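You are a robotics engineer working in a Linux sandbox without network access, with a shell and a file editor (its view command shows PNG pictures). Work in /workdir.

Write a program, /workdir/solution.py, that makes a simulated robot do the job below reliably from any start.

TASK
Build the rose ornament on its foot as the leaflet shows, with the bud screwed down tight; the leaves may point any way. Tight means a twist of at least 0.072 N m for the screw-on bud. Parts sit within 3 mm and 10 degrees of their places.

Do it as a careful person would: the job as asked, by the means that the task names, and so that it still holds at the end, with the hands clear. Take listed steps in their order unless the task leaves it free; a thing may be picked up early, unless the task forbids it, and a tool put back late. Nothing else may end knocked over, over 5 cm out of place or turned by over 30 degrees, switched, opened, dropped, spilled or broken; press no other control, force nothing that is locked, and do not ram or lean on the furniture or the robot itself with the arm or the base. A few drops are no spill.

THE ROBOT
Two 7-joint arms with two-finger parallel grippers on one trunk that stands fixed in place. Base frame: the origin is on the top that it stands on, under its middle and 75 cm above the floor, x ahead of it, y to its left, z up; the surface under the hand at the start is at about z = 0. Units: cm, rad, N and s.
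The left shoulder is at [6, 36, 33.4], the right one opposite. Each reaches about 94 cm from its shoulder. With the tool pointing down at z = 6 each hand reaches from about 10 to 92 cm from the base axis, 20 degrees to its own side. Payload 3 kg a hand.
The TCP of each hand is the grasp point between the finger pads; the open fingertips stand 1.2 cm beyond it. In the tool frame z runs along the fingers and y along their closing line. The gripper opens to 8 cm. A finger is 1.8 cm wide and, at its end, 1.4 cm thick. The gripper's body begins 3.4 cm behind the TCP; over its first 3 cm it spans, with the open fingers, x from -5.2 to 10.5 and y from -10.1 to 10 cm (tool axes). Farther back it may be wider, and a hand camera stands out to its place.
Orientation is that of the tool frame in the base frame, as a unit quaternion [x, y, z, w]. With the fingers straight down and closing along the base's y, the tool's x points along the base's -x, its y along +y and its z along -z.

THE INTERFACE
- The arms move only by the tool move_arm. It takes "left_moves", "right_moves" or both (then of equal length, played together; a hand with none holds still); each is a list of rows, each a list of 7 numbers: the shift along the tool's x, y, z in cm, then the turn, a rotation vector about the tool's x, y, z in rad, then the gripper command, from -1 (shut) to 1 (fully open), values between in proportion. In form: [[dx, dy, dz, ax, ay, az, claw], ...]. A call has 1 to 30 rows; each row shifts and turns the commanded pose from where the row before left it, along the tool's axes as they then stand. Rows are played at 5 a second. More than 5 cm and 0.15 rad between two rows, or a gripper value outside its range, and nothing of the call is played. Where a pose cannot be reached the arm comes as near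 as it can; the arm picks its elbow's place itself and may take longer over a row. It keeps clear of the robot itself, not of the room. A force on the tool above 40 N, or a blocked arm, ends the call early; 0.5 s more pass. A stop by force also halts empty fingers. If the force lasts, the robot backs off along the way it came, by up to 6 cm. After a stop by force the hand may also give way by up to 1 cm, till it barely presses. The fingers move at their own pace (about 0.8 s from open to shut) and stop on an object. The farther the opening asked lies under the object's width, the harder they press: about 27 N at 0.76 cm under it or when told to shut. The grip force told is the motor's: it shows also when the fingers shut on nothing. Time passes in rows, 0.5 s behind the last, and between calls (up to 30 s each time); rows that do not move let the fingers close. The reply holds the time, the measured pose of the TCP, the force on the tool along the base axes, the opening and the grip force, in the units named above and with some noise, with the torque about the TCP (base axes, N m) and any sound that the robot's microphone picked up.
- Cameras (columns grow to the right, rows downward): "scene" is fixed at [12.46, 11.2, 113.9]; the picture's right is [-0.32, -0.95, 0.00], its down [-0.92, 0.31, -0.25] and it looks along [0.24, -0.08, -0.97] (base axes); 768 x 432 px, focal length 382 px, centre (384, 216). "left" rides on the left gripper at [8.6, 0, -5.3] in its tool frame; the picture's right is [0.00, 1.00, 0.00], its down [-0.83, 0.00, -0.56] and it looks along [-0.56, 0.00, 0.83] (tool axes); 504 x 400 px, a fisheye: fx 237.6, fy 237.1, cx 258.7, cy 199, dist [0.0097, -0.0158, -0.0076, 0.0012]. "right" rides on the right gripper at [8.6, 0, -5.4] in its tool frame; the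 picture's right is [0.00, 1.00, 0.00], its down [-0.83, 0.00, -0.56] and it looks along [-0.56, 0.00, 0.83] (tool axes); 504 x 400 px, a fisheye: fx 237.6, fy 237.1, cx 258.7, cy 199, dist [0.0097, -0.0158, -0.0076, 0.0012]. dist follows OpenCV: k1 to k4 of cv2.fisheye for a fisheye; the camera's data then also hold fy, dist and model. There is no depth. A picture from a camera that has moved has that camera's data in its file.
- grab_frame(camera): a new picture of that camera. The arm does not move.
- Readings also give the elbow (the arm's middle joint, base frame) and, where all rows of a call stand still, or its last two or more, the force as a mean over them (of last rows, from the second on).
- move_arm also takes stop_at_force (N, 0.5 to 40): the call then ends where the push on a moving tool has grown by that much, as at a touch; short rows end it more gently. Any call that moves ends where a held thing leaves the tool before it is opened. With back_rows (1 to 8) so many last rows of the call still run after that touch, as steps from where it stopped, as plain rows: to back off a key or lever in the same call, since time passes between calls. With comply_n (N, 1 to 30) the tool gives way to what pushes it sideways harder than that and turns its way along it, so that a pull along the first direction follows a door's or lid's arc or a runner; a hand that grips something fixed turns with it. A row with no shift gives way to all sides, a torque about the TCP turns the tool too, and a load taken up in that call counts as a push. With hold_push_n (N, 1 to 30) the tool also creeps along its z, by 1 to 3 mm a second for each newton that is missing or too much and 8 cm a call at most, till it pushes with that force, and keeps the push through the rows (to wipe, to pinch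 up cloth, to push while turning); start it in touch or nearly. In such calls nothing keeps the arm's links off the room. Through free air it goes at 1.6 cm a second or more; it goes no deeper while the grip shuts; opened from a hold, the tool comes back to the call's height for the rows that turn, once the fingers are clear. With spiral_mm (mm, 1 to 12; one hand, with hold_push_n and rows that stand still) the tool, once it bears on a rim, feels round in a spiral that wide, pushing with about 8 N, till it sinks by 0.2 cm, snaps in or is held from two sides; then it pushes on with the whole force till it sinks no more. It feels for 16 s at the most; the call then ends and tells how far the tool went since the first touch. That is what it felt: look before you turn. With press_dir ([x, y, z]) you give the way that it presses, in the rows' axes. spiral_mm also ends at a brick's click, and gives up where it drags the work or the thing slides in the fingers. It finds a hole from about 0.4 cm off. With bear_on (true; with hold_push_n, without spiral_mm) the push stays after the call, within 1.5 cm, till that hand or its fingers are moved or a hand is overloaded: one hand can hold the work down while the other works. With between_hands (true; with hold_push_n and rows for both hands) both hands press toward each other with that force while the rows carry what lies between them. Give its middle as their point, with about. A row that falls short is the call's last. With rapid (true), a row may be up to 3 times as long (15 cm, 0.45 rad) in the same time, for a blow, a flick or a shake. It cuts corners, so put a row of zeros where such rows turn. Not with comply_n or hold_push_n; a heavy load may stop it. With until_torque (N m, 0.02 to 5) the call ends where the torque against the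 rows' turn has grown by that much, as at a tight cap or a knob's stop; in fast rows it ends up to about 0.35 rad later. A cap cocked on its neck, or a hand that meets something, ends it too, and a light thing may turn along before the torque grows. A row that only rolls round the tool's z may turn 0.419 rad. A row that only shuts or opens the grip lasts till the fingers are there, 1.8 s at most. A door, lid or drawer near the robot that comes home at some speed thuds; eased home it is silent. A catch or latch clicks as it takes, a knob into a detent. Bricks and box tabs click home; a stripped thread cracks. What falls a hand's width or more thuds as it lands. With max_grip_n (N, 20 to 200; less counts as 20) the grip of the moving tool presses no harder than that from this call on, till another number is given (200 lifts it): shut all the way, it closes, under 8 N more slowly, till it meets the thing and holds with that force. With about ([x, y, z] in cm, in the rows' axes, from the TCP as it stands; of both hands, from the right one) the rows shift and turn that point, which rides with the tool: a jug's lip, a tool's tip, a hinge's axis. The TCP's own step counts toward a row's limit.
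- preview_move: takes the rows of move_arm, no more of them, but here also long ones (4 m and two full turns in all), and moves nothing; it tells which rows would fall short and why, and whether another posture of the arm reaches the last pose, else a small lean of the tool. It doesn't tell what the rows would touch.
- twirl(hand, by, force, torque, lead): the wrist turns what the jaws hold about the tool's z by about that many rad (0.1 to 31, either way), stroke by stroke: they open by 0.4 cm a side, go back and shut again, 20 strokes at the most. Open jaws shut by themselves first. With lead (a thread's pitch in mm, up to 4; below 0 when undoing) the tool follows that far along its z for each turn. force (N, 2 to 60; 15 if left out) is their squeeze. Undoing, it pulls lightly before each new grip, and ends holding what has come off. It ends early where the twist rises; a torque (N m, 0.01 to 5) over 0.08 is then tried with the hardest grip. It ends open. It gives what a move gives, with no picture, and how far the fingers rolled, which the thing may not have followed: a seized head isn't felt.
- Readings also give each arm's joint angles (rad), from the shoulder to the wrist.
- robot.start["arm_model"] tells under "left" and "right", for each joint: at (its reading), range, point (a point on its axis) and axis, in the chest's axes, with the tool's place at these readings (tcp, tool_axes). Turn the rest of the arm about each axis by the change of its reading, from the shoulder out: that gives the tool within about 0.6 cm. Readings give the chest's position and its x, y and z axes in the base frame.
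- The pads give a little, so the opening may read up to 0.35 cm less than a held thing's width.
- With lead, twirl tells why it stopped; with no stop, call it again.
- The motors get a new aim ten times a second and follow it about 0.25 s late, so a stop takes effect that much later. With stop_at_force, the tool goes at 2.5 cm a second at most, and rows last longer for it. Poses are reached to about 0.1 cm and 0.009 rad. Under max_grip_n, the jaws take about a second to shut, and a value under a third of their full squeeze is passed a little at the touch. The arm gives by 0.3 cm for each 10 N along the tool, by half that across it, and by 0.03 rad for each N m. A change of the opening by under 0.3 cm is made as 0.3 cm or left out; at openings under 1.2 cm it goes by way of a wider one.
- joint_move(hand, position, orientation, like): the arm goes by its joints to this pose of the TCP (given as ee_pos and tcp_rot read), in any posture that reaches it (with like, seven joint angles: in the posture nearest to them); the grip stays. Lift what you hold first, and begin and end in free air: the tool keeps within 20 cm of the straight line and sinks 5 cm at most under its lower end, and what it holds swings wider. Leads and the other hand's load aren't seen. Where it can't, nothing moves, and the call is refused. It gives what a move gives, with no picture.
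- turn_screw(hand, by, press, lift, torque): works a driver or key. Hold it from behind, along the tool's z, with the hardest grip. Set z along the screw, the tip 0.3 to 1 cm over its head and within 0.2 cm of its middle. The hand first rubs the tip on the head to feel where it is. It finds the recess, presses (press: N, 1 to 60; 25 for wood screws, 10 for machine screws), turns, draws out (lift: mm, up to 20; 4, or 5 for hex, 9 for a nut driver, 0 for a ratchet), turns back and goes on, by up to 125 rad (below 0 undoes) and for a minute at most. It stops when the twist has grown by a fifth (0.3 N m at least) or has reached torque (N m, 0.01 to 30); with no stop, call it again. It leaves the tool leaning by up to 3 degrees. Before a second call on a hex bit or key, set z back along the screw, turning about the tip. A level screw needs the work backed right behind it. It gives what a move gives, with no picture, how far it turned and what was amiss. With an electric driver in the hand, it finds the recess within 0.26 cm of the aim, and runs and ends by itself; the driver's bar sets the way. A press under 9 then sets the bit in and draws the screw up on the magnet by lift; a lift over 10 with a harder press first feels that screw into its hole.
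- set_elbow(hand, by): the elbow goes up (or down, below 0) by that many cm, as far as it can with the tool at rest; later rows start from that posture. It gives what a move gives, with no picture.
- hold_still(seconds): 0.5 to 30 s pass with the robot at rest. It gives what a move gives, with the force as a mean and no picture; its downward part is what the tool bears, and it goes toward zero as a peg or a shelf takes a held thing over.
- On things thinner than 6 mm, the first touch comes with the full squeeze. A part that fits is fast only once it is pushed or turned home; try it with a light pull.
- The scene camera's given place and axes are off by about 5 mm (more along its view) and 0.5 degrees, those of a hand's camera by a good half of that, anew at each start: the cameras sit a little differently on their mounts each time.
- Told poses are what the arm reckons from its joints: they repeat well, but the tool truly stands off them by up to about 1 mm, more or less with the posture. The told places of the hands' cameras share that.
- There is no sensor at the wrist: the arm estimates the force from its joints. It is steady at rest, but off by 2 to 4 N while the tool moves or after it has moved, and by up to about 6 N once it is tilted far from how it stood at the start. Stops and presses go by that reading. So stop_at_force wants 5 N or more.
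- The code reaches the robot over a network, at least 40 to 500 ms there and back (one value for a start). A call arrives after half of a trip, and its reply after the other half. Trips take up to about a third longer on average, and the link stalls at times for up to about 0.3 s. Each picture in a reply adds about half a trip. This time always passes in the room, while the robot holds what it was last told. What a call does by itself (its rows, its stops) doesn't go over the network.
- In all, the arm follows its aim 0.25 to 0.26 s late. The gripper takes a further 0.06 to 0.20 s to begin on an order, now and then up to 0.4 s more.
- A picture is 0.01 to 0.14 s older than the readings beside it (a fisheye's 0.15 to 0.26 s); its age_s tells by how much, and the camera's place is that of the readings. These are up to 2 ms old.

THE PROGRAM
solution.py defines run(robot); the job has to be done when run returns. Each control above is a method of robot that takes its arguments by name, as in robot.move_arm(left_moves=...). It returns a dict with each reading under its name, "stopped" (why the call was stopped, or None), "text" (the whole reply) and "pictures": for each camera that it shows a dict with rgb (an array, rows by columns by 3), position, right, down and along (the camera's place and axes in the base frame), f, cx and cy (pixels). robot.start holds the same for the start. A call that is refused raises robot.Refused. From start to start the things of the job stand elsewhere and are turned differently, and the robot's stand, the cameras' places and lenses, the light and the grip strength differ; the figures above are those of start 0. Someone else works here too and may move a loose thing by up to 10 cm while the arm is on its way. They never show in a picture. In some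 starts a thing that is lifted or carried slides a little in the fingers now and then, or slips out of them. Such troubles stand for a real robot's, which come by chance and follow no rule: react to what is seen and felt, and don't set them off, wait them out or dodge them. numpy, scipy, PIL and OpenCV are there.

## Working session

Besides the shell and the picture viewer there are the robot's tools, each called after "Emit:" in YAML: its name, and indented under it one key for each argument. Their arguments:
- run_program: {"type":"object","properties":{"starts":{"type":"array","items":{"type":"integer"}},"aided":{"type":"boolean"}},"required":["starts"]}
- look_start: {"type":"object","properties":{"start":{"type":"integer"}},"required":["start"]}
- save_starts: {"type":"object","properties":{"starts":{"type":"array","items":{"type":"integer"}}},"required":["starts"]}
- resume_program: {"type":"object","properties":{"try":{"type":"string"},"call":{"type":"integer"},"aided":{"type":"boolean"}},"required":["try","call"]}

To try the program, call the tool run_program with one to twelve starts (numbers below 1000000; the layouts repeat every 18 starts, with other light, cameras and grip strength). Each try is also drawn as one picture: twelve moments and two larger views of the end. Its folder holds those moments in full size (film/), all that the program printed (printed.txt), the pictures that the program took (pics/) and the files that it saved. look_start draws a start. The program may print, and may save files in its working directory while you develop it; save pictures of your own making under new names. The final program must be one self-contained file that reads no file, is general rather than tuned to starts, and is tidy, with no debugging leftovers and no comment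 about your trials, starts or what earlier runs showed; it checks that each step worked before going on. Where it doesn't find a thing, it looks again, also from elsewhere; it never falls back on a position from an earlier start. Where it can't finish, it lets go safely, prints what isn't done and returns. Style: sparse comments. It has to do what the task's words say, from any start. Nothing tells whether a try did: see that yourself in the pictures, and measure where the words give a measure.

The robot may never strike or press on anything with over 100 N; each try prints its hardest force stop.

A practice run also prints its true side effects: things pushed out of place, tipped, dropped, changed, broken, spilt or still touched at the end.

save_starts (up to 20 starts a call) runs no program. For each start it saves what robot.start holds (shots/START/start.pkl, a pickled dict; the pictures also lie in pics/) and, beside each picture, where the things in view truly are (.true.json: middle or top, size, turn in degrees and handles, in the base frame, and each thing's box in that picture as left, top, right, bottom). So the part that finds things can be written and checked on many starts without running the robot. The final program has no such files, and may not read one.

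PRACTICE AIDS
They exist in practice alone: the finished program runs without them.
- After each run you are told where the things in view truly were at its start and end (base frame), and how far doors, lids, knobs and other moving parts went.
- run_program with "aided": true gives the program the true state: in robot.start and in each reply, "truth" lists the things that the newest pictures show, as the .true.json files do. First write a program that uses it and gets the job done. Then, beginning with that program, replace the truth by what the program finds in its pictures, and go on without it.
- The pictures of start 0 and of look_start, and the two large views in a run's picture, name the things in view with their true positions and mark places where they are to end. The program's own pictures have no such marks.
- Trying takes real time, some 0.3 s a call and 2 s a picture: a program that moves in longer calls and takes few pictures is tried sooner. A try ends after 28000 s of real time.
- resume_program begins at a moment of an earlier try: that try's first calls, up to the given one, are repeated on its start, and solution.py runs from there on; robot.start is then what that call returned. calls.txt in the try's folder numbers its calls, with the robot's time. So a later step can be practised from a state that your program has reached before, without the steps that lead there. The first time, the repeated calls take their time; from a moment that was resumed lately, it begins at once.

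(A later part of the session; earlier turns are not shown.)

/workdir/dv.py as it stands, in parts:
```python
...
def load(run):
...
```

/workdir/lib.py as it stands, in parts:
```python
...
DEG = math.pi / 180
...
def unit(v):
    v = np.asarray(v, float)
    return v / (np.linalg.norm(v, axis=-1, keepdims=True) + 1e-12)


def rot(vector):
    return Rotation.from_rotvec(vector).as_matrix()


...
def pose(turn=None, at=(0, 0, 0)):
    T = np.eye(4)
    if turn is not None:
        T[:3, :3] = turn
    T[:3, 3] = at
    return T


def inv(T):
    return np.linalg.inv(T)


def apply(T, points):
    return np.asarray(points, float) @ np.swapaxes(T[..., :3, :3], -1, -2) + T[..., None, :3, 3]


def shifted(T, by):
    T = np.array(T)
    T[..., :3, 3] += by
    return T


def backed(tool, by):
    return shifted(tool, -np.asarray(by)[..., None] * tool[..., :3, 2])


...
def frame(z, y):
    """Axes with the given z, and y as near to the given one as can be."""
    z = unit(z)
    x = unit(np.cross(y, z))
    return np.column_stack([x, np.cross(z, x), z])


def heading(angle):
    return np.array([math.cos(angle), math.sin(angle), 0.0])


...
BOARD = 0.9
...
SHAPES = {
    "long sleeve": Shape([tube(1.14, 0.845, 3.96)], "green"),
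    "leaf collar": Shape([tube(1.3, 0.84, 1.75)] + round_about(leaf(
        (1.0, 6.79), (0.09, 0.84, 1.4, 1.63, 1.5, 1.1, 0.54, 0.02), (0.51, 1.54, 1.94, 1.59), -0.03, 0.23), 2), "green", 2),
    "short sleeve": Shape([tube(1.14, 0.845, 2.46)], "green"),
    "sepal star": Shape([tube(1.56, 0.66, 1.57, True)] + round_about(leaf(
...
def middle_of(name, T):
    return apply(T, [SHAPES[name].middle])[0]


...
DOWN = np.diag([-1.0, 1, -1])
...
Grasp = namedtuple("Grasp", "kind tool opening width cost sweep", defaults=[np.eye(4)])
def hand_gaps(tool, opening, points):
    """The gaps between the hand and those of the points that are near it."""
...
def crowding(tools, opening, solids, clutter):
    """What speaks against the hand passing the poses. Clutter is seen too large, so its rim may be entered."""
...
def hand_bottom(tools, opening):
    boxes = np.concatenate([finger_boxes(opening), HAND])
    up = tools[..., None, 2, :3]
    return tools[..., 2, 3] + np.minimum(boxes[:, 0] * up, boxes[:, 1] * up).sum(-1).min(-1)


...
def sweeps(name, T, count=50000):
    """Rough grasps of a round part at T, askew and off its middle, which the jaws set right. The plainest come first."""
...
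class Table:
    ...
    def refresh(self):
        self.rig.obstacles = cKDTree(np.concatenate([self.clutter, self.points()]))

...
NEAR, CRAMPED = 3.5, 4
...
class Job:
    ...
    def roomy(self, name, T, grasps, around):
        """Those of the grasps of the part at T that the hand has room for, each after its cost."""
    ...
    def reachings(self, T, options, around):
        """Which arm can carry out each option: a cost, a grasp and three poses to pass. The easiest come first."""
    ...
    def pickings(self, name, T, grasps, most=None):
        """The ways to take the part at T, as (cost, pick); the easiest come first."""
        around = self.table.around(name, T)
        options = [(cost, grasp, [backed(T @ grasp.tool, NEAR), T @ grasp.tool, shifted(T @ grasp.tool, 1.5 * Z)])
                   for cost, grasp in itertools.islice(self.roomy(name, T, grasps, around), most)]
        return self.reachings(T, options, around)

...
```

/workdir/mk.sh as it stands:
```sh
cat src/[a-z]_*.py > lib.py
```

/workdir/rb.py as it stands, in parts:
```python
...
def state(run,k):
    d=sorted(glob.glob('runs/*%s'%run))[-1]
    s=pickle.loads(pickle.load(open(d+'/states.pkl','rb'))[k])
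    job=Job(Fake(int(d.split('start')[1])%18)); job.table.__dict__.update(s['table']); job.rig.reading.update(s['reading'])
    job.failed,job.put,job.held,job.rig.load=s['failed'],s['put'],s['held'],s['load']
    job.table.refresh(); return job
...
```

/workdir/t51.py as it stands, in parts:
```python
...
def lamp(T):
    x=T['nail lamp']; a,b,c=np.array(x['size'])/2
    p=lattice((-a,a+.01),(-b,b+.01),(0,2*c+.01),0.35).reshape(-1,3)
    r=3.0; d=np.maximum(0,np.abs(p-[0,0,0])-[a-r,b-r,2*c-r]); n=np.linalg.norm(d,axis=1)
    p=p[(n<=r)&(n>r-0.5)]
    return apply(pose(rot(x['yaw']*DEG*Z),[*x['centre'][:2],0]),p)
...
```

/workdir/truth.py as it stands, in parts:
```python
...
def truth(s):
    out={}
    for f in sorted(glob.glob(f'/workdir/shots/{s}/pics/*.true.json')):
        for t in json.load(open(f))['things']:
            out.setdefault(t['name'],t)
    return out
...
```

View /workdir/m0.png

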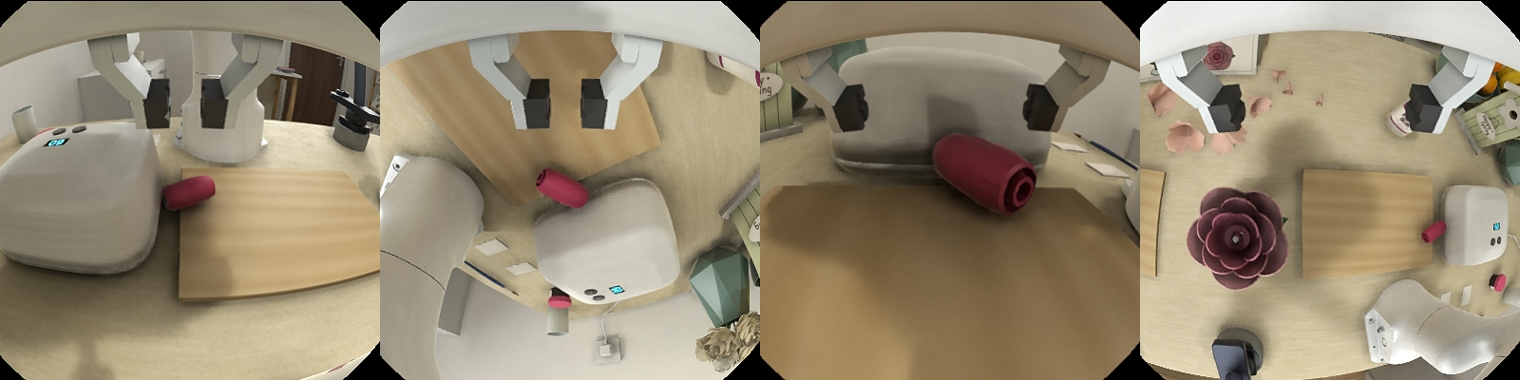

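```bash
cd /workdir; ./mk.sh; nproc; cat > t58.py <<'E'
from rb import *
import time
run,k,fi=sys.argv[1],int(sys.argv[2]),int(sys.argv[3])
V,F=load(run); who,name,T,ids,sc=F[fi]
job=self=state(run,k); t=job.table; rig=job.rig
T=pose(frame(T[:3, 2], np.cross(T[:3, 2], Z)), T[:3, 3])
t.loose[name]=[(0,T)]; t.refresh(); job.failed=[]
around=t.around(name,T)
t0=time.time()
r=list(job.roomy(name,T,sweeps(name,T),around))
out='%s %s %s: %s axis %s roomy %d (%.0fs)\n'%(run,k,fi,middle_of(name,T),T[:3,2],len(r),time.time()-t0)
for c,g in sorted(r,key=first)[:6]:
    W=T@g.tool; out+='   %.1f at %s x %s y %s z %s op %.1f ped %.2f in %.0f\n'%(c,W[:3,3],W[:3,0],W[:3,1],W[:3,2],g.opening,hand_gaps(W,g.opening,around[0]).min(),np.maximum(0,0.5-hand_gaps(W,g.opening,around[1])).sum())
p=job.pickings(name,T,[g for c,g in r[:80]]) if r else []
out+='  picks %d %s'%(len(p),[(round(c,1),q.hand) for c,q in p[:5]])
print(out)
E
for a in "1 69" "2 83" "3 96" "4 109" "5 123"; do python3 t58.py 032_start100 $a & done; wait
```

```text
2
032_start100 5 123: [ 23.72 -42.36   2.42] axis [-0.37  0.92  0.1 ] roomy 2 (53s)
   8.3 at [ 24.19 -40.83   3.24] x [-0.42  0.91 -0.01] y [ 0.89  0.41 -0.19] z [-0.17 -0.09 -0.98] op 6.1 ped 0.49 in 15
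   9.5 at [ 25.53 -43.23   3.02] x [ 0.02  0.97 -0.25] y [ 1.   -0.05 -0.08] z [-0.09 -0.25 -0.96] op 7.8 ped 0.40 in 18
  picks 0 []
032_start100 4 109: [ 23.75 -42.34   2.46] axis [-0.36  0.93  0.11] roomy 13 (54s)
   7.3 at [ 24.49 -40.15   3.32] x [-0.67  0.74 -0.02] y [ 0.73  0.66 -0.17] z [-0.11 -0.13 -0.99] op 7.9 ped 0.56 in 5
   7.6 at [ 24.63 -40.58   3.3 ] x [-0.38  0.92 -0.04] y [ 0.91  0.37 -0.18] z [-0.15 -0.11 -0.98] op 7.0 ped 0.57 in 9
   7.8 at [ 24.22 -40.82   3.24] x [-0.41  0.91 -0.01] y [ 0.9   0.4  -0.19] z [-0.17 -0.09 -0.98] op 6.1 ped 0.53 in 12
   7.9 at [ 24.36 -40.43   3.25] x [-0.43  0.9   0.04] y [ 0.88  0.43 -0.17] z [-0.17 -0.04 -0.98] op 6.7 ped 0.88 in 16
   8.1 at [ 23.63 -41.69   3.22] x [-0.53  0.85 -0.  ] y [ 0.83  0.52 -0.22] z [-0.19 -0.12 -0.97] op 4.7 ped 0.70 in 21
   8.2 at [ 24.57 -40.47   3.19] x [-0.48  0.87  0.04] y [ 0.86  0.48 -0.15] z [-0.15 -0.03 -0.99] op 7.3 ped 0.93 in 18
  picks 0 []
032_start100 2 83: [ 23.77 -42.25   2.5 ] axis [-0.37  0.92  0.11] roomy 11 (57s)
   6.9 at [ 25.09 -41.1    3.24] x [-0.25  0.96 -0.13] y [ 0.96  0.23 -0.14] z [-0.1  -0.16 -0.98] op 7.8 ped 0.38 in 3
   6.9 at [ 25.32 -41.59   3.24] x [-0.29  0.94 -0.18] y [ 0.95  0.27 -0.13] z [-0.08 -0.21 -0.97] op 7.7 ped 0.21 in 3
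   7.0 at [ 24.61 -40.49   3.3 ] x [-0.39  0.92 -0.04] y [ 0.91  0.38 -0.18] z [-0.15 -0.11 -0.98] op 7.0 ped 0.52 in 5
   7.7 at [ 24.91 -40.46   3.33] x [-0.29  0.96  0.01] y [ 0.94  0.28 -0.18] z [-0.17 -0.04 -0.98] op 7.8 ped 0.95 in 12
   7.7 at [ 24.21 -40.73   3.24] x [-0.43  0.9  -0.01] y [ 0.89  0.42 -0.19] z [-0.17 -0.09 -0.98] op 6.1 ped 0.49 in 11
   7.9 at [ 24.99 -41.03   3.27] x [-0.2   0.98 -0.08] y [ 0.97  0.18 -0.15] z [-0.14 -0.11 -0.98] op 7.8 ped 0.38 in 7
  picks 7 [(np.float64(8.3), 'left'), (np.float64(8.3), 'left'), (np.float64(8.4), 'left'), (np.float64(9.1), 'left'), (np.float64(9.9), 'left')]
032_start100 3 96: [ 23.79 -42.29   2.51] axis [-0.43  0.9   0.  ] roomy 2 (58s)
   8.6 at [ 25.85 -43.44   3.02] x [ 0.03  0.86 -0.51] y [ 1.   -0.07 -0.06] z [-0.09 -0.5  -0.86] op 8.0 ped 0.28 in 7
   9.3 at [ 25.05 -41.82   3.24] x [-0.44  0.89 -0.11] y [ 0.89  0.42 -0.16] z [-0.09 -0.17 -0.98] op 6.8 ped 0.32 in 22
  picks 0 []
032_start100 1 69: [ 23.99 -42.55   2.51] axis [ 0.43 -0.9  -0.  ] roomy 7 (61s)
   6.6 at [ 25.62 -43.12   3.1 ] x [ 0.08  0.88 -0.47] y [ 0.99 -0.14 -0.08] z [-0.14 -0.46 -0.88] op 7.8 ped 0.24 in 1
   7.4 at [ 25.69 -42.9    3.21] x [-0.02  0.94 -0.34] y [ 0.99 -0.01 -0.11] z [-0.11 -0.35 -0.93] op 7.9 ped 0.41 in 5
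   7.5 at [ 24.8  -41.27   3.2 ] x [-0.23  0.97 -0.11] y [ 0.97  0.21 -0.14] z [-0.11 -0.14 -0.98] op 7.1 ped 0.23 in 4
   8.0 at [ 25.33 -41.25   3.19] x [-0.51  0.85 -0.1 ] y [ 0.86  0.49 -0.13] z [-0.06 -0.16 -0.99] op 7.8 ped 0.27 in 9
   9.1 at [ 25.74 -43.57   3.07] x [-0.17  0.95 -0.26] y [ 0.98  0.15 -0.1 ] z [-0.05 -0.28 -0.96] op 7.1 ped 0.62 in 21
   9.2 at [ 25.44 -42.41   3.09] x [-0.04  0.99 -0.14] y [ 0.99  0.02 -0.11] z [-0.1  -0.15 -0.98] op 7.9 ped 0.49 in 22
  picks 7 [(np.float64(7.9), 'left'), (np.float64(8.6), 'left'), (np.float64(8.9), 'left'), (np.float64(8.9), 'left'), (np.float64(10.4), 'left')]
```

```bash
cd /workdir; grep -a -A1 "^plan_drag" runs/*/log.txt | grep -av "^--" | cut -c1-190 | head -70; cat truths.txt | head -40 | cut -c1-220
```

```text
runs/028_start55/log.txt:plan_drag ['short sleeve']  t=0 call 161 cpu 34
runs/028_start55/log.txt-Trouble: there is no way to get at the short sleeve
runs/028_start55/log.txt:plan_drag ['short sleeve']  t=0 call 222 cpu 48
runs/028_start55/log.txt-  -> right by [4.5  7.79 0.  ] lift [ 8.36  3.32 10.1 ] q [ 0.23 -0.2   0.    2.78 -0.48  1.58 -1.86]
runs/028_start55/log.txt:plan_drag ['short sleeve']  t=0 call 516 cpu 98
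runs/028_start55/log.txt-  -> right by [-2.25 -3.9   0.  ] lift [ 0.    0.   21.44] q [ 0.89  0.34 -0.    1.87 -0.47  0.65  1.05]
runs/028_start55/log.txt:plan_drag ['short sleeve']  t=0 call 536 cpu 117
runs/028_start55/log.txt-  -> right by [-2.25  3.9   0.  ] lift [ 0.  0. 11.] q [ 0.88  0.33 -0.04  2.26 -0.12  0.11  0.17]
runs/028_start55/log.txt:plan_drag ['short sleeve']  t=0 call 559 cpu 138
runs/028_start55/log.txt-  -> left by [-0.78 -4.43  0.  ] lift [ 0.  0. 11.] q [ 0.54  0.07 -0.    2.38 -0.41  0.89  0.74]
runs/028_start64/log.txt:plan_drag ['bud']  t=0 call 300 cpu 43
runs/028_start64/log.txt-  -> left by [4.5  7.79 0.  ] lift [8.11 3.91 8.68] q [1.1  0.78 0.   1.43 0.95 1.04 1.16]
runs/028_start64/log.txt:plan_drag ['bud']  t=0 call 377 cpu 61
runs/028_start64/log.txt-  -> right by [4.5  7.79 0.  ] lift [ 0.    0.   20.84] q [ 0.25 -0.6   0.01  2.78 -0.5   1.93  1.11]
runs/028_start64/log.txt:plan_drag ['bud']  t=0 call 460 cpu 82
runs/028_start64/log.txt-  -> right by [1.56 8.86 0.  ] lift [ 0.    0.   20.76] q [ 0.27 -0.57  0.    2.76 -0.49  1.93 -2.02]
runs/028_start64/log.txt:plan_drag ['bud']  t=0 call 518 cpu 101
runs/028_start64/log.txt-  -> left by [4.5  7.79 0.  ] lift [6.33 6.4  8.  ] q [ 1.14  0.66  0.03  1.73  0.01  0.31 -0.07]
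runs/028_start69/log.txt:plan_drag ['short sleeve']  t=0 call 127 cpu 26
runs/028_start69/log.txt-  -> left by [2.25 3.9  0.  ] lift [ 7.19  5.42 10.1 ] q [ 1.15  0.67  0.03  1.68  0.02  0.36 -0.08]
runs/028_start69/log.txt:plan_drag ['short sleeve']  t=0 call 149 cpu 41
runs/028_start69/log.txt-  -> left by [ 4.23 -1.54  0.  ] lift [ 6.05  6.67 11.  ] q [ 1.09  0.79  0.02  1.37  0.52  0.91 -1.56]
runs/028_start69/log.txt:plan_drag ['bud']  t=0 call 458 cpu 88
runs/028_start69/log.txt-  -> left by [0.78 4.43 0.  ] lift [0.  0.  8.5] q [ 1.19  0.77 -0.02  1.45 -0.52  0.71  1.27]
runs/028_start69/log.txt:plan_drag ['bud']  t=0 call 477 cpu 95
runs/028_start69/log.txt-  -> left by [ 2.25 -3.9   0.  ] lift [ 0.    0.   20.98] q [ 1.21  0.62 -0.01  1.36 -0.48  1.08  1.5 ]
runs/031_start73/log.txt:plan_drag ['short sleeve']  t=0 call 149 cpu 34
runs/031_start73/log.txt-  -> left by [4.5  7.79 0.  ] lift [ 8.36  3.32 10.1 ] q [ 1.17  0.8   0.04  1.38  1.33  0.82 -3.2 ]
runs/031_start73/log.txt:plan_drag ['short sleeve']  t=0 call 223 cpu 110
runs/031_start73/log.txt-  -> left by [1.56 8.86 0.  ] lift [7.46 5.03 8.96] q [ 1.12  0.75  0.01  1.42  0.6   1.25 -1.82]
runs/031_start82/log.txt:plan_drag ['bud']  t=0 call 415 cpu 78
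runs/031_start82/log.txt-  -> left by [4.5  7.79 0.  ] lift [ 0.    0.   20.71] q [ 1.26  0.67  0.03  1.43  0.2   0.43 -0.67]
runs/031_start82/log.txt:plan_drag ['bud']  t=0 call 485 cpu 110
runs/031_start82/log.txt-  -> left by [1.56 8.86 0.  ] lift [6.91 5.76 8.53] q [1.22 0.75 0.01 1.54 1.04 0.36 1.31]
runs/031_start82/log.txt:plan_drag ['bud']  t=0 call 557 cpu 144
runs/031_start82/log.txt-  -> left by [1.56 8.86 0.  ] lift [6.91 5.76 8.51] q [1.23 0.75 0.01 1.54 1.   0.35 1.21]
runs/031_start82/log.txt:plan_drag ['bud']  t=0 call 616 cpu 179
runs/031_start82/log.txt-  -> left by [-0.78  4.43  0.  ] lift [ 8.82 -1.78  8.49] q [ 1.14  0.99  0.12  1.17  0.41  0.36 -1.21]
runs/031_start82/log.txt:plan_drag ['bud']  t=0 call 631 cpu 208
runs/031_start82/log.txt-  -> left by [6.89 5.79 0.  ] lift [4.87 7.57 8.61] q [ 1.16  0.62  0.01  1.57  0.41  1.27 -1.84]
runs/031_start87/log.txt:plan_drag ['bud']  t=0 call 377 cpu 61
runs/031_start87/log.txt-  -> left by [-0.78  4.43  0.  ] lift [ 0.   0.  20.8] q [ 1.18  0.76 -0.    1.08 -0.32  1.23  0.82]
runs/032_start100/log.txt:plan_drag ['bud']  t=0 call 424 cpu 118
runs/032_start100/log.txt-Trouble: there is no way to get at the bud
runs/032_start100/log.txt:plan_drag ['bud']  t=0 call 473 cpu 219
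runs/032_start100/log.txt-Trouble: there is no way to get at the bud
runs/032_start100/log.txt:plan_drag ['bud']  t=0 call 524 cpu 348
runs/032_start100/log.txt-Trouble: there is no way to get at the bud
runs/032_start100/log.txt:plan_drag ['bud']  t=0 call 569 cpu 472
runs/032_start100/log.txt-Trouble: there is no way to get at the bud
runs/032_start100/log.txt:plan_drag ['bud']  t=0 call 621 cpu 589
runs/032_start100/log.txt-Trouble: there is no way to get at the bud
runs/032_start100/log.txt:plan_drag ['bud']  t=0 call 674 cpu 717
runs/032_start100/log.txt-Trouble: there is no way to get at the bud
== 0 [48.48, -1.45, 35.75] [45.24, -42.91, 36.13] [0.01, 0.02, 33.39] [ 12.46  11.2  113.9 ]
   ornament foot [21.7, -1.9, 8.7] [11.2, 11.2, 17.5] 71.0 0 [0.0, 17.5]
   long stem sleeve [20.0, 24.7, 2.9] [2.3, 2.2, 4.0] -90.0 0 [0.9, 4.9]
   leaf collar [35.8, -14.5, 1.9] [13.6, 3.2, 2.0] 8.0 0 [0.9, 2.9]
   short stem sleeve [31.1, -22.7, 2.2] [2.3, 2.2, 2.5] -177.0 0 [0.9, 3.4]
   sepal star [22.1, 13.6, 1.7] [7.6, 7.3, 1.6] -12.0 0 [0.9, 2.5]
   large petal cup [35.8, 38.7, 3.2] [11.6, 11.7, 4.6] -127.0 0 [0.9, 5.5]
   medium petal cup [35.7, -36.6, 3.1] [8.6, 8.7, 4.4] -112.0 0 [0.9, 5.3]
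   small petal cup [33.4, 17.1, 2.9] [5.8, 5.9, 4.1] -123.0 0 [0.9, 5.0]
   screw-on bud [21.5, -15.1, 2.5] [3.2, 3.2, 6.2] 1.0 89 [0.6, 4.3]
   glue nozzle [48.0, -34.5, 16.9] None None None None
   glue bottle collar [48.0, -34.5, 15.0] [2.9, 2.8, 1.6] -128.0 0 [14.2, 15.8]
   bird house ornament [50.9, -60.7, 13.8] [15.3, 5.0, 27.6] -144.0 0 [0.0, 27.7]
   glue bottle [48.0, -34.5, 7.8] [6.1, 4.1, 15.5] -128.0 0 [0.0, 15.5]
   oval sign [50.0, -59.5, 9.1] [8.6, 0.3, 6.5] -144.0 0 [5.8, 12.3]
   orange [64.7, -52.6, 10.6] [8.3, 8.3, 8.3] -41.0 97 [4.5, 16.6]
== 1 [59.04, -2.42, 30.28] [35.07, -47.93, 26.38] [-0.0, -0.0, 33.41] [14.89 82.92 53.59]
   ornament foot [23.7, -1.8, 8.7] [11.2, 11.2, 17.5] -3.0 0 [0.0, 17.5]
   long stem sleeve [19.1, 26.2, 2.9] [2.3, 2.2, 4.0] -174.0 0 [0.9, 4.9]
   leaf collar [21.0, -31.9, 1.9] [13.6, 3.2, 2.0] -81.0 0 [0.9, 2.9]
   short stem sleeve [18.9, -43.3, 2.2] [2.3, 2.2, 2.5] -10.0 0 [0.9, 3.4]
   sepal star [21.1, 13.6, 1.7] [7.6, 7.3, 1.6] -59.0 0 [0.9, 2.5]
   large petal cup [30.9, 34.0, 3.2] [11.6, 11.7, 4.6] -125.0 0 [0.9, 5.5]
   medium petal cup [35.5, -36.1, 3.1] [8.6, 8.7, 4.4] 170.0 0 [0.9, 5.3]
   small petal cup [33.4, 12.5, 2.9] [5.8, 5.9, 4.1] 130.0 0 [0.9, 5.0]
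   screw-on bud [27.3, -16.6, 2.5] [3.2, 3.2, 6.2] -75.0 89 [0.2, 4.8]
   glue nozzle [48.0, -34.5, 16.9] None None None None
   glue bottle collar [48.0, -34.5, 15.0] [2.9, 2.8, 1.6] -128.0 0 [14.2, 15.8]
   thirty second key [20.7, -55.9, 9.9] None None None None
   nail lamp [24.9, -56.4, 5.0] [21.0, 19.7, 9.9] -90.0 0 [0.0, 9.9]
   sixty second key [20.7, -58.9, 9.9] None None None None
   bird house ornament [50.9, -60.7, 13.8] [15.3, 5.0, 27.6] -144.0 0 [0.0, 27.7]
   oval sign [50.0, -59.5, 9.1] [8.6, 0.3, 6.5] -144.0 0 [5.8, 12.3]
== 2 [51.56, 2.34, 30.75] [49.73, -44.49, 30.06] [-0.02, -0.0, 33.38] [  5.35 -89.03  50.2 ]
   ornament foot [21.6, 0.0, 8.7] [11.2, 11.2, 17.5] -44.0 0 [0.0, 17.5]
   long stem sleeve [23.8, 32.7, 2.9] [2.3, 2.2, 4.0] 138.0 0 [0.9, 4.9]
   leaf collar [25.6, -20.4, 1.9] [13.6, 3.2, 2.0] 2.0 0 [0.9, 2.9]
   short stem sleeve [25.1, -29.6, 2.2] [2.3, 2.2, 2.5] -90.0 0 [0.9, 3.4]
   sepal star [19.8, 15.6, 1.7] [7.6, 7.3, 1.6] 131.0 0 [0.9, 2.5]
   large petal cup [35.2, 37.0, 3.2] [11.6, 11.7, 4.6] -22.0 0 [0.9, 5.5]
```

```bash
cd /workdir; cat > t59.py <<'E'
from rb import *
import time
def touches2(way,count=8000):
    rng = np.random.default_rng(0)
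    yaw, roll, pitch = rng.uniform((0, -0.3, -0.85), (2*math.pi, 1.1, 0.85), (count, 3)).T
    side=rng.choice((1,-1),count)
    turns = rot(yaw[:, None] * Z) @ DOWN @ rot((side*roll)[:, None] * X) @ rot(pitch[:, None] * Y)
    o=turns[:, 2, 2].argsort(); turns,side=turns[o],side[o]
    corners=np.array([[x,y,1.2] for x in (-.9,.9) for y in (4,5.45)])*np.stack([side*0+1,side,side*0+1],1)[:,None]
    c=np.einsum('nij,nkj->nki',turns,corners)
    at=-(c@way).max(1)[:,None]*way-(c@np.cross(Z,way)).mean(1)[:,None]*np.cross(Z,way)-c[...,2].min(1)[:,None]*Z
    return np.array([pose(t,a) for t,a in zip(turns,at) if t[2,2]<-0.43])
run,k,fi=sys.argv[1],int(sys.argv[2]),int(sys.argv[3])
V,F=load(run); who,name,T,ids,sc=F[fi]
job=self=state(run,k); t=job.table; rig=job.rig
T=pose(frame(T[:3, 2], np.cross(T[:3, 2], Z)), T[:3, 3])
t.loose[name]=[(0,T)]; t.refresh(); job.failed=[]
solids,clutter=around=t.around(name,T)
cloud, middle = apply(T, SHAPES[name].cloud), middle_of(name, T) * [1, 1, 0]; floor=cloud[:,2].min()
out='%s %s %s: %s axis %s floor %.2f\n'%(run,k,fi,middle_of(name,T),T[:3,2],floor)
for turn,off in itertools.product((0,20,40),(0,1.2)):
    way=heading(turn*DEG); t0=time.time()
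    m=middle+off*np.cross(Z,way)
    ahead, aside = ((cloud - m) @ w for w in (way, np.cross(Z, way)))
    point=m+(ahead[abs(aside)<1.2].min()-0.4)*way+(max(floor,0.4)+0.9)*Z
    tools=shifted(touches2(way),point); tools=tools[hand_bottom(tools,8)>BOARD+0.3]
    opts=[]
    for tool in tools:
        c=crowding([tool],8,np.concatenate([solids,cloud]),clutter)
        if np.isfinite(c):
            w=np.array([shifted(tool, 3 * Z), tool, shifted(tool, 4.5*way / 2), shifted(tool, 4.5*way)])
            c+=crowding(w,8,*around)+crowding(w[:1],8,cloud,cloud[:0])
            if np.isfinite(c): opts.append((c,Grasp(way,inv(T)@tool,8,8,0),w[[0,1,3]]))
    p=job.reachings(T,opts,around)
    out+='  turn %d off %.1f: tools %d roomy %d picks %d %.0fs'%(turn,off,len(tools),len(opts),len(p),time.time()-t0)
    if p: W=T@p[0][1].grasp.tool; out+=' %.1f %s at %s x %s y %s z %s'%(p[0][0],p[0][1].hand,W[:3,3],W[:3,0],W[:3,1],W[:3,2])
    out+='\n'
print(out)
E
export OMP_NUM_THREADS=1 OPENBLAS_NUM_THREADS=1; for a in "3 96" "5 123"; do python3 t59.py 032_start100 $a & done; wait
```

```text
032_start100 5 123: [ 23.72 -42.36   2.42] axis [-0.37  0.92  0.1 ] floor 0.68
  turn 0 off 0.0: tools 4012 roomy 0 picks 0 4s
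  turn 0 off 1.2: tools 4012 roomy 0 picks 0 4s
  turn 20 off 0.0: tools 4012 roomy 0 picks 0 5s
  turn 20 off 1.2: tools 4012 roomy 0 picks 0 4s
  turn 40 off 0.0: tools 4012 roomy 0 picks 0 5s
  turn 40 off 1.2: tools 4012 roomy 1 picks 0 5s

032_start100 3 96: [ 23.79 -42.29   2.51] axis [-0.43  0.9   0.  ] floor 0.89
  turn 0 off 0.0: tools 4328 roomy 0 picks 0 5s
  turn 0 off 1.2: tools 4328 roomy 0 picks 0 4s
  turn 20 off 0.0: tools 4328 roomy 1 picks 0 5s
  turn 20 off 1.2: tools 4328 roomy 0 picks 0 5s
  turn 40 off 0.0: tools 4328 roomy 0 picks 0 6s
  turn 40 off 1.2: tools 4328 roomy 2 picks 0 5s
```

```bash
cd /workdir; cat > t60.py <<'E'
from rb import *
def hmap(c,x0=10,x1=38,y0=-54,y1=-38):
    print('     '+' '.join('%2d'%x for x in range(x0,x1)))
    for y in range(y1,y0,-1):
        row=[]
        for x in range(x0,x1):
            m=(abs(c[:,0]-x)<0.5)&(abs(c[:,1]-y)<0.5)
            row.append('%2d'%c[m,2].max() if m.any() else ' .')
        print('%4d '%y+' '.join(row))
if __name__=='__main__':
  for k in sys.argv[2:]:
    job=state(sys.argv[1],int(k)); hmap(job.table.clutter)
E
python3 t60.py 032_start100 1 2 3 5; cat t51.py | head -30
```

```text
     10 11 12 13 14 15 16 17 18 19 20 21 22 23 24 25 26 27 28 29 30 31 32 33 34 35 36 37
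 -38  .  .  .  .  .  .  .  .  .  .  .  .  .  .  .  .  .  .  .  .  .  .  .  .  .  .  .  .
 -39  .  .  .  .  .  .  .  .  .  .  .  .  .  .  .  .  .  .  .  .  .  .  .  .  .  .  .  .
 -40  .  .  .  .  .  .  .  .  .  .  .  .  .  .  .  .  .  .  .  .  .  .  .  .  .  .  .  .
 -41  .  .  .  .  .  .  .  .  .  .  .  .  .  .  .  .  .  .  .  .  .  .  .  .  .  .  .  .
 -42  .  .  .  .  .  .  .  .  .  .  .  .  .  .  .  .  .  .  .  .  .  .  .  .  .  .  .  .
 -43  .  .  .  .  .  .  .  .  .  .  .  .  .  .  .  .  .  .  .  .  .  .  .  .  .  .  .  .
 -44  .  .  .  .  .  .  .  .  .  .  .  .  .  .  .  .  .  .  .  .  .  .  .  .  .  .  .  .
 -45  .  .  .  .  .  .  .  .  .  .  .  .  7  7  .  .  7  7  7  7  6  .  .  .  .  .  .  .
 -46  .  .  .  .  .  .  .  .  5  6  9 10 10 10 11 17 19 10 10 10 10  7  .  .  .  .  .  .
 -47  .  .  .  .  .  .  3  5  8  8 12 13 13 13 14 16 19 14 13 13 13 13  .  .  .  .  .  .
 -48  .  .  .  .  .  .  7  8 10 11 12 14 15 16 16 17 18 18 17 17 17 16 14  .  .  .  .  .
 -49  .  .  .  .  .  4  8  9 10 12 13 14 15 17 17 17 18 19 19 19 17 14 10  .  .  .  .  .
 -50  .  .  .  .  .  6  8 10 11 12 16 16 16 17 17 17 17 18 18 17 17 17 15  4  .  .  .  .
 -51  .  .  .  .  .  7  8 10 13 15 15 15 16 16 17 16 18 18 18 17 17 16 16  6  .  .  .  .
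 -52  .  .  .  .  3  7  8 11 13 15 14 15 16 16 16 16 17 17 17 16 16 16 16  9  .  .  .  .
 -53  .  .  .  .  4  7  9 11 13 14 14 14 15 15 16 16 17 17 16 15 15 16 15 13  .  .  .  .
     10 11 12 13 14 15 16 17 18 19 20 21 22 23 24 25 26 27 28 29 30 31 32 33 34 35 36 37
 -38  .  .  .  .  .  .  .  .  .  .  .  .  .  .  .  .  .  .  .  .  .  .  .  .  .  .  .  .
 -39  .  .  .  .  .  .  .  .  .  .  .  .  .  .  .  .  .  .  .  .  .  .  .  .  .  .  .  .
 -40  .  .  .  .  .  .  .  .  .  .  .  .  .  .  .  .  .  .  .  .  .  .  .  .  .  .  .  .
 -41  .  .  .  .  .  .  .  .  .  .  .  .  .  .  .  .  .  .  .  .  .  .  .  .  .  .  .  .
 -42  .  .  .  .  .  .  .  .  .  .  .  .  .  .  .  .  .  .  .  .  .  .  .  .  .  .  .  .
 -43  .  .  .  .  .  .  .  .  .  .  .  .  .  .  .  .  .  .  .  .  .  .  .  .  .  .  .  .
 -44  .  .  .  .  .  .  .  .  .  .  .  .  .  .  .  .  .  .  .  .  .  .  .  .  .  .  .  .
 -45  .  .  .  .  .  .  .  .  .  .  .  .  .  .  .  . 10  5  .  .  .  .  .  .  .  .  .  .
 -46  .  .  .  .  .  .  .  .  4  6  8  8  8 15 16 16 14  8  8  8  8  8  8  8  .  .  .  .
 -47  .  .  .  .  .  .  3  6  8 10 10 10 10 15 18 18 17 10 10 10 10 10 10 10  3  .  .  .
 -48  .  .  .  .  .  .  7  8 10 12 12 13 13 13 19 19 19 13 13 13 13 13 13 12 12  .  .  .
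 -49  .  .  .  .  .  4  8  9 11 12 14 15 15 15 18 20 20 15 15 15 15 15 15  9  6  .  .  .
 -50  .  .  .  .  .  6  8 10 11 13 14 16 17 17 18 18 19 18 18 18 18 18 15 11  8  3  .  .
 -51  .  .  .  .  .  7  8 10 11 13 14 16 17 17 17 19 19 19 17 17 17 17 15 12  8  3  .  .
 -52  .  .  .  .  .  7  8 10 11 13 14 16 16 16 16 18 18 17 16 16 17 16 16 12  8  3  .  .
 -53  .  .  .  .  .  7  9 10 11 13 14 16 16 16 16 17 17 16 16 16 16 16 16 12  9  4  .  .
     10 11 12 13 14 15 16 17 18 19 20 21 22 23 24 25 26 27 28 29 30 31 32 33 34 35 36 37
 -38  .  .  .  .  .  .  .  .  .  .  .  .  .  .  .  .  .  .  .  .  .  .  .  .  .  .  .  .
 -39  .  .  .  .  .  .  .  .  .  .  .  .  .  .  .  .  .  .  .  .  .  .  .  .  .  .  .  .
 -40  .  .  .  .  .  .  .  .  .  .  .  .  .  .  .  .  .  .  .  .  .  .  .  .  .  .  .  .
 -41  .  .  .  .  .  .  .  .  .  .  .  .  .  .  .  .  .  .  .  .  .  .  .  .  .  .  .  .
 -42  .  .  .  .  .  .  .  .  .  .  .  .  .  .  .  .  .  .  .  .  .  .  .  .  .  .  .  .
 -43  .  .  .  .  .  .  .  .  .  .  .  .  .  .  .  .  .  .  .  .  .  .  .  .  .  .  .  .
 -44  .  .  .  .  .  .  .  .  .  1  1  6  .  .  .  .  .  7  6  6  6  6  6  .  .  .  .  .
 -45  .  .  .  .  .  .  .  .  .  .  7  8  7  .  .  .  . 19 19  .  .  .  .  .  .  .  .  .
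 -46  .  .  .  .  .  .  .  2  3  4  5  7  7  7  .  . 18 20 20 18 16 16 15  .  .  .  .  .
 -47  .  .  .  .  .  .  5  7  8  9 11 12 13 15  . 16 16 19 19 19 15 15 14  9  .  .  .  .
 -48  .  .  .  .  .  2  7  9 11 13 15 16 17 17 17 17 19 19 19 17 17 17 17 17  8  .  .  .
 -49  .  .  .  .  .  5  8 10 12 14 15 16 16 17 17 17 18 18 18 17 17 17 17 17 11  .  .  .
 -50  .  .  .  .  .  6  9 11 13 15 15 15 16 16 17 18 18 18 17 16 16 16 16 16 16  3  .  .
 -51  .  .  .  .  .  7  9 11 13 15 15 15 16 16 16 17 17 17 17 16 16 16 16 16 16  3  .  .
 -52  .  .  .  .  2  7  9 11 13 14 14 15 15 15 16 16 16 16 16 16 15 15 15 15 15  4  .  .
 -53  .  .  .  .  3  7  9 11 13 13 14 15 15 15 15 16 16 16 15 15 15 15 15 15 15  4  .  .
     10 11 12 13 14 15 16 17 18 19 20 21 22 23 24 25 26 27 28 29 30 31 32 33 34 35 36 37
 -38  .  .  .  .  .  .  .  .  .  .  .  .  .  .  .  .  .  .  .  .  .  .  .  .  .  .  .  .
 -39  .  .  .  .  .  .  .  .  .  .  .  .  .  .  .  .  .  .  .  .  .  .  .  .  .  .  .  .
 -40  .  .  .  .  .  .  .  .  .  .  .  .  .  .  .  .  .  .  .  .  .  .  .  .  .  .  .  .
 -41  .  .  .  .  .  .  .  .  .  .  .  .  .  .  .  .  .  .  .  .  .  .  .  .  .  .  .  .
 -42  .  .  .  .  .  .  .  .  .  .  .  .  .  .  .  .  .  .  .  .  .  .  .  .  .  .  .  .
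 -43  .  .  .  .  .  .  .  .  .  .  .  .  .  .  .  .  .  .  .  .  .  .  .  .  .  .  .  .
 -44  .  .  .  .  .  .  .  .  3  .  1  4  .  .  .  .  .  1  4  4  4  4  4  .  .  .  .  .
 -45  .  .  .  .  .  .  .  7  7  7  7  7  7  .  .  .  .  7  7  7  7  7  7  4  .  .  .  .
 -46  .  .  .  .  .  .  .  7 11 11 11 11 11 15  .  . 15 11 11 11 11 11  9  7  .  .  .  .
 -47  .  .  .  .  .  .  5  7 11 14 14 14 15 18 17 19 19 15 15 15 15 13 12  5  2  .  .  .
 -48  .  .  .  .  .  2  7  9 11 15 16 17 18 18 18 20 19 18 18 18 18 17 10  7  5  .  .  .
 -49  .  .  .  .  .  5  8 11 13 15 16 17 17 17 19 19 19 18 17 17 17 15 13 10  6  .  .  .
 -50  .  .  .  .  .  6  9 11 14 15 16 17 17 17 18 18 18 17 17 17 17 17 14 11  7  3  .  .
 -51  .  .  .  .  .  6 10 13 14 15 15 16 16 18 18 18 17 17 16 17 16 16 16 11  8  4  .  .
 -52  .  .  .  .  .  7 10 13 13 14 15 16 16 16 17 17 16 16 16 16 16 16 16 12  9  4  .  .
 -53  .  .  .  .  .  7 10 12 13 14 15 15 15 17 17 17 16 15 15 15 15 15 15 11  8  4  .  .
from rb import *
from t_plan import *
from t21 import poses
from multiprocessing import Pool
import lib
def lamp(T):
    x=T['nail lamp']; a,b,c=np.array(x['size'])/2
    p=lattice((-a,a+.01),(-b,b+.01),(0,2*c+.01),0.35).reshape(-1,3)
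    r=3.0; d=np.maximum(0,np.abs(p-[0,0,0])-[a-r,b-r,2*c-r]); n=np.linalg.norm(d,axis=1)
    p=p[(n<=r)&(n>r-0.5)]
    return apply(pose(rot(x['yaw']*DEG*Z),[*x['centre'][:2],0]),p)
def one(a):
    s,name,run=a
    job,T=world(s,'long sleeve'); t=job.table; c=state(run,1).table.clutter; t.clutter=c[(c[:,1]<-42)|(c[:,0]>43)]
    L=lamp(truth(1))
    t.loose={n:[(0,P)] for n,P in poses(T).items() if list(SEAT).index(n)>=list(SEAT).index(name)}; t.refresh(); W=t.loose[name][0][1]
    out='%d %s %s %s:'%(s,name,run,middle_of(name,W)); base=t.around
    for lee in (25,60,150):
        t.around=lambda n,T,lee=lee: base(n,T)+[lee]
        t0=time.time(); P=job.pickings(name,W,plain_grasps(name))+job.pickings(name,W,sweeps(name,W),80); P.sort(key=first)
        out+='\n   %d: n%d %.0fs'%(lee,len(P),time.time()-t0)
        for c,p in P[:3]:
            U=W@p.grasp.tool; out+=' | %.1f %s %s true gap %.1f'%(c,p.hand[0],p.grasp.kind,hand_gap(np.array([U,backed(U,2),backed(U,3.5)]),p.grasp.opening,L).min())
    return out
if __name__=='__main__':
    jobs=[(s,n,r) for s,n in ((1,'short sleeve'),(13,'short sleeve'),(15,'short sleeve'),(15,'bud'),(10,'bud'),(17,'bud')) for r in ('031_start82','031_start87')]
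    with Pool(2) as P:
        for r in P.imap(one,jobs): print(r)
```

```bash
cd /workdir; cat > t61.py <<'E'
from rb import *
from t51 import lamp, truth
import time
run,k,fi=sys.argv[1],int(sys.argv[2]),int(sys.argv[3])
V,F=load(run); who,name,T,ids,sc=F[fi]
job=self=state(run,k); t=job.table; rig=job.rig
T=pose(frame(T[:3, 2], np.cross(T[:3, 2], Z)), T[:3, 3])
t.loose[name]=[(0,T)]; t.refresh(); job.failed=[]
solids,clutter=t.around(name,T)
L=lamp(truth(1)); L=L[(L[:,1]>-52)][::2]
def sw(count=20000):
    shape, width = SHAPES[name], 3.1
    middle, axis = middle_of(name, T), T[:3, 2]
    P= np.random.default_rng(0).uniform(-1, 1, (5, count)) * np.array([[0.7], [0.45], [1.1], [2.6], [2.0]])
    skew, roll, pitch, along, aside = P
    yaw = math.atan2(axis[1], axis[0]) + skew + math.pi * np.arange(count)
    turns = rot(yaw[:, None] * Z) @ DOWN @ rot(roll[:, None] * X) @ rot(pitch[:, None] * Y)
    for i in range(count):
        y = turns[i, :, 1]
        by = aside[i] * unit(y * [1, 1, 0])
        tool = pose(turns[i], middle + by + along[i] * axis)
        opening = width + 1.2 + 2 * abs(aside[i]) + 2 * abs(axis @ y)
        if opening < 8.2 and turns[i,1,0]>0:
            yield Grasp(P[:,i], inv(T) @ tool, min(opening, 8), width, 0)
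out=''
for label,around in (('seen',(solids,clutter)),('true',(np.concatenate([solids,L]),clutter[:0])),('none',(solids,clutter[:0]))):
    r=list(job.roomy(name,T,sw(),around))
    options = [(cost, grasp, [backed(T @ grasp.tool, NEAR), T @ grasp.tool, shifted(T @ grasp.tool, 1.5 * Z)]) for cost,grasp in r[:300]]
    p=job.reachings(T,options,around)
    out+='%s roomy %d picks %d %s\n'%(label,len(r),len(p),Counter(q.hand for c,q in p))
    if r:
        K=np.array([g.kind for c,g in r]); out+='   roomy %s\n'%np.percentile(K,[5,50,95],axis=0).T.round(2).tolist()
    if p:
        K=np.array([g.grasp.kind for c,g in p]); out+='   picks %s\n'%np.percentile(K,[5,50,95],axis=0).T.round(2).tolist()
        for c,q in p[:4]: out+='     %.1f %s %s\n'%(c,q.hand,q.grasp.kind)
print(out)
E
export OMP_NUM_THREADS=1 OPENBLAS_NUM_THREADS=1; for a in "3 96" "5 123"; do python3 t61.py 032_start100 $a & done; wait
```

```text
seen roomy 2 picks 0 Counter()
   roomy [[-0.07, -0.05, -0.03], [0.19, 0.19, 0.19], [0.02, 0.02, 0.03], [1.33, 1.8, 2.27], [0.96, 1.28, 1.6]]
true roomy 1 picks 0 Counter()
   roomy [[-0.03, -0.03, -0.03], [0.19, 0.19, 0.19], [0.03, 0.03, 0.03], [2.32, 2.32, 2.32], [1.64, 1.64, 1.64]]
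none roomy 415 picks 0 Counter()
   roomy [[-0.47, 0.07, 0.58], [-0.09, 0.01, 0.12], [0.04, 0.46, 0.89], [-2.28, 0.02, 2.34], [-1.44, 0.09, 1.62]]

seen roomy 0 picks 0 Counter()
true roomy 0 picks 0 Counter()
none roomy 594 picks 0 Counter()
   roomy [[-0.52, 0.01, 0.57], [-0.1, 0.01, 0.13], [0.0, 0.46, 0.86], [-2.42, -0.74, 2.03], [-1.41, 0.13, 1.59]]
```

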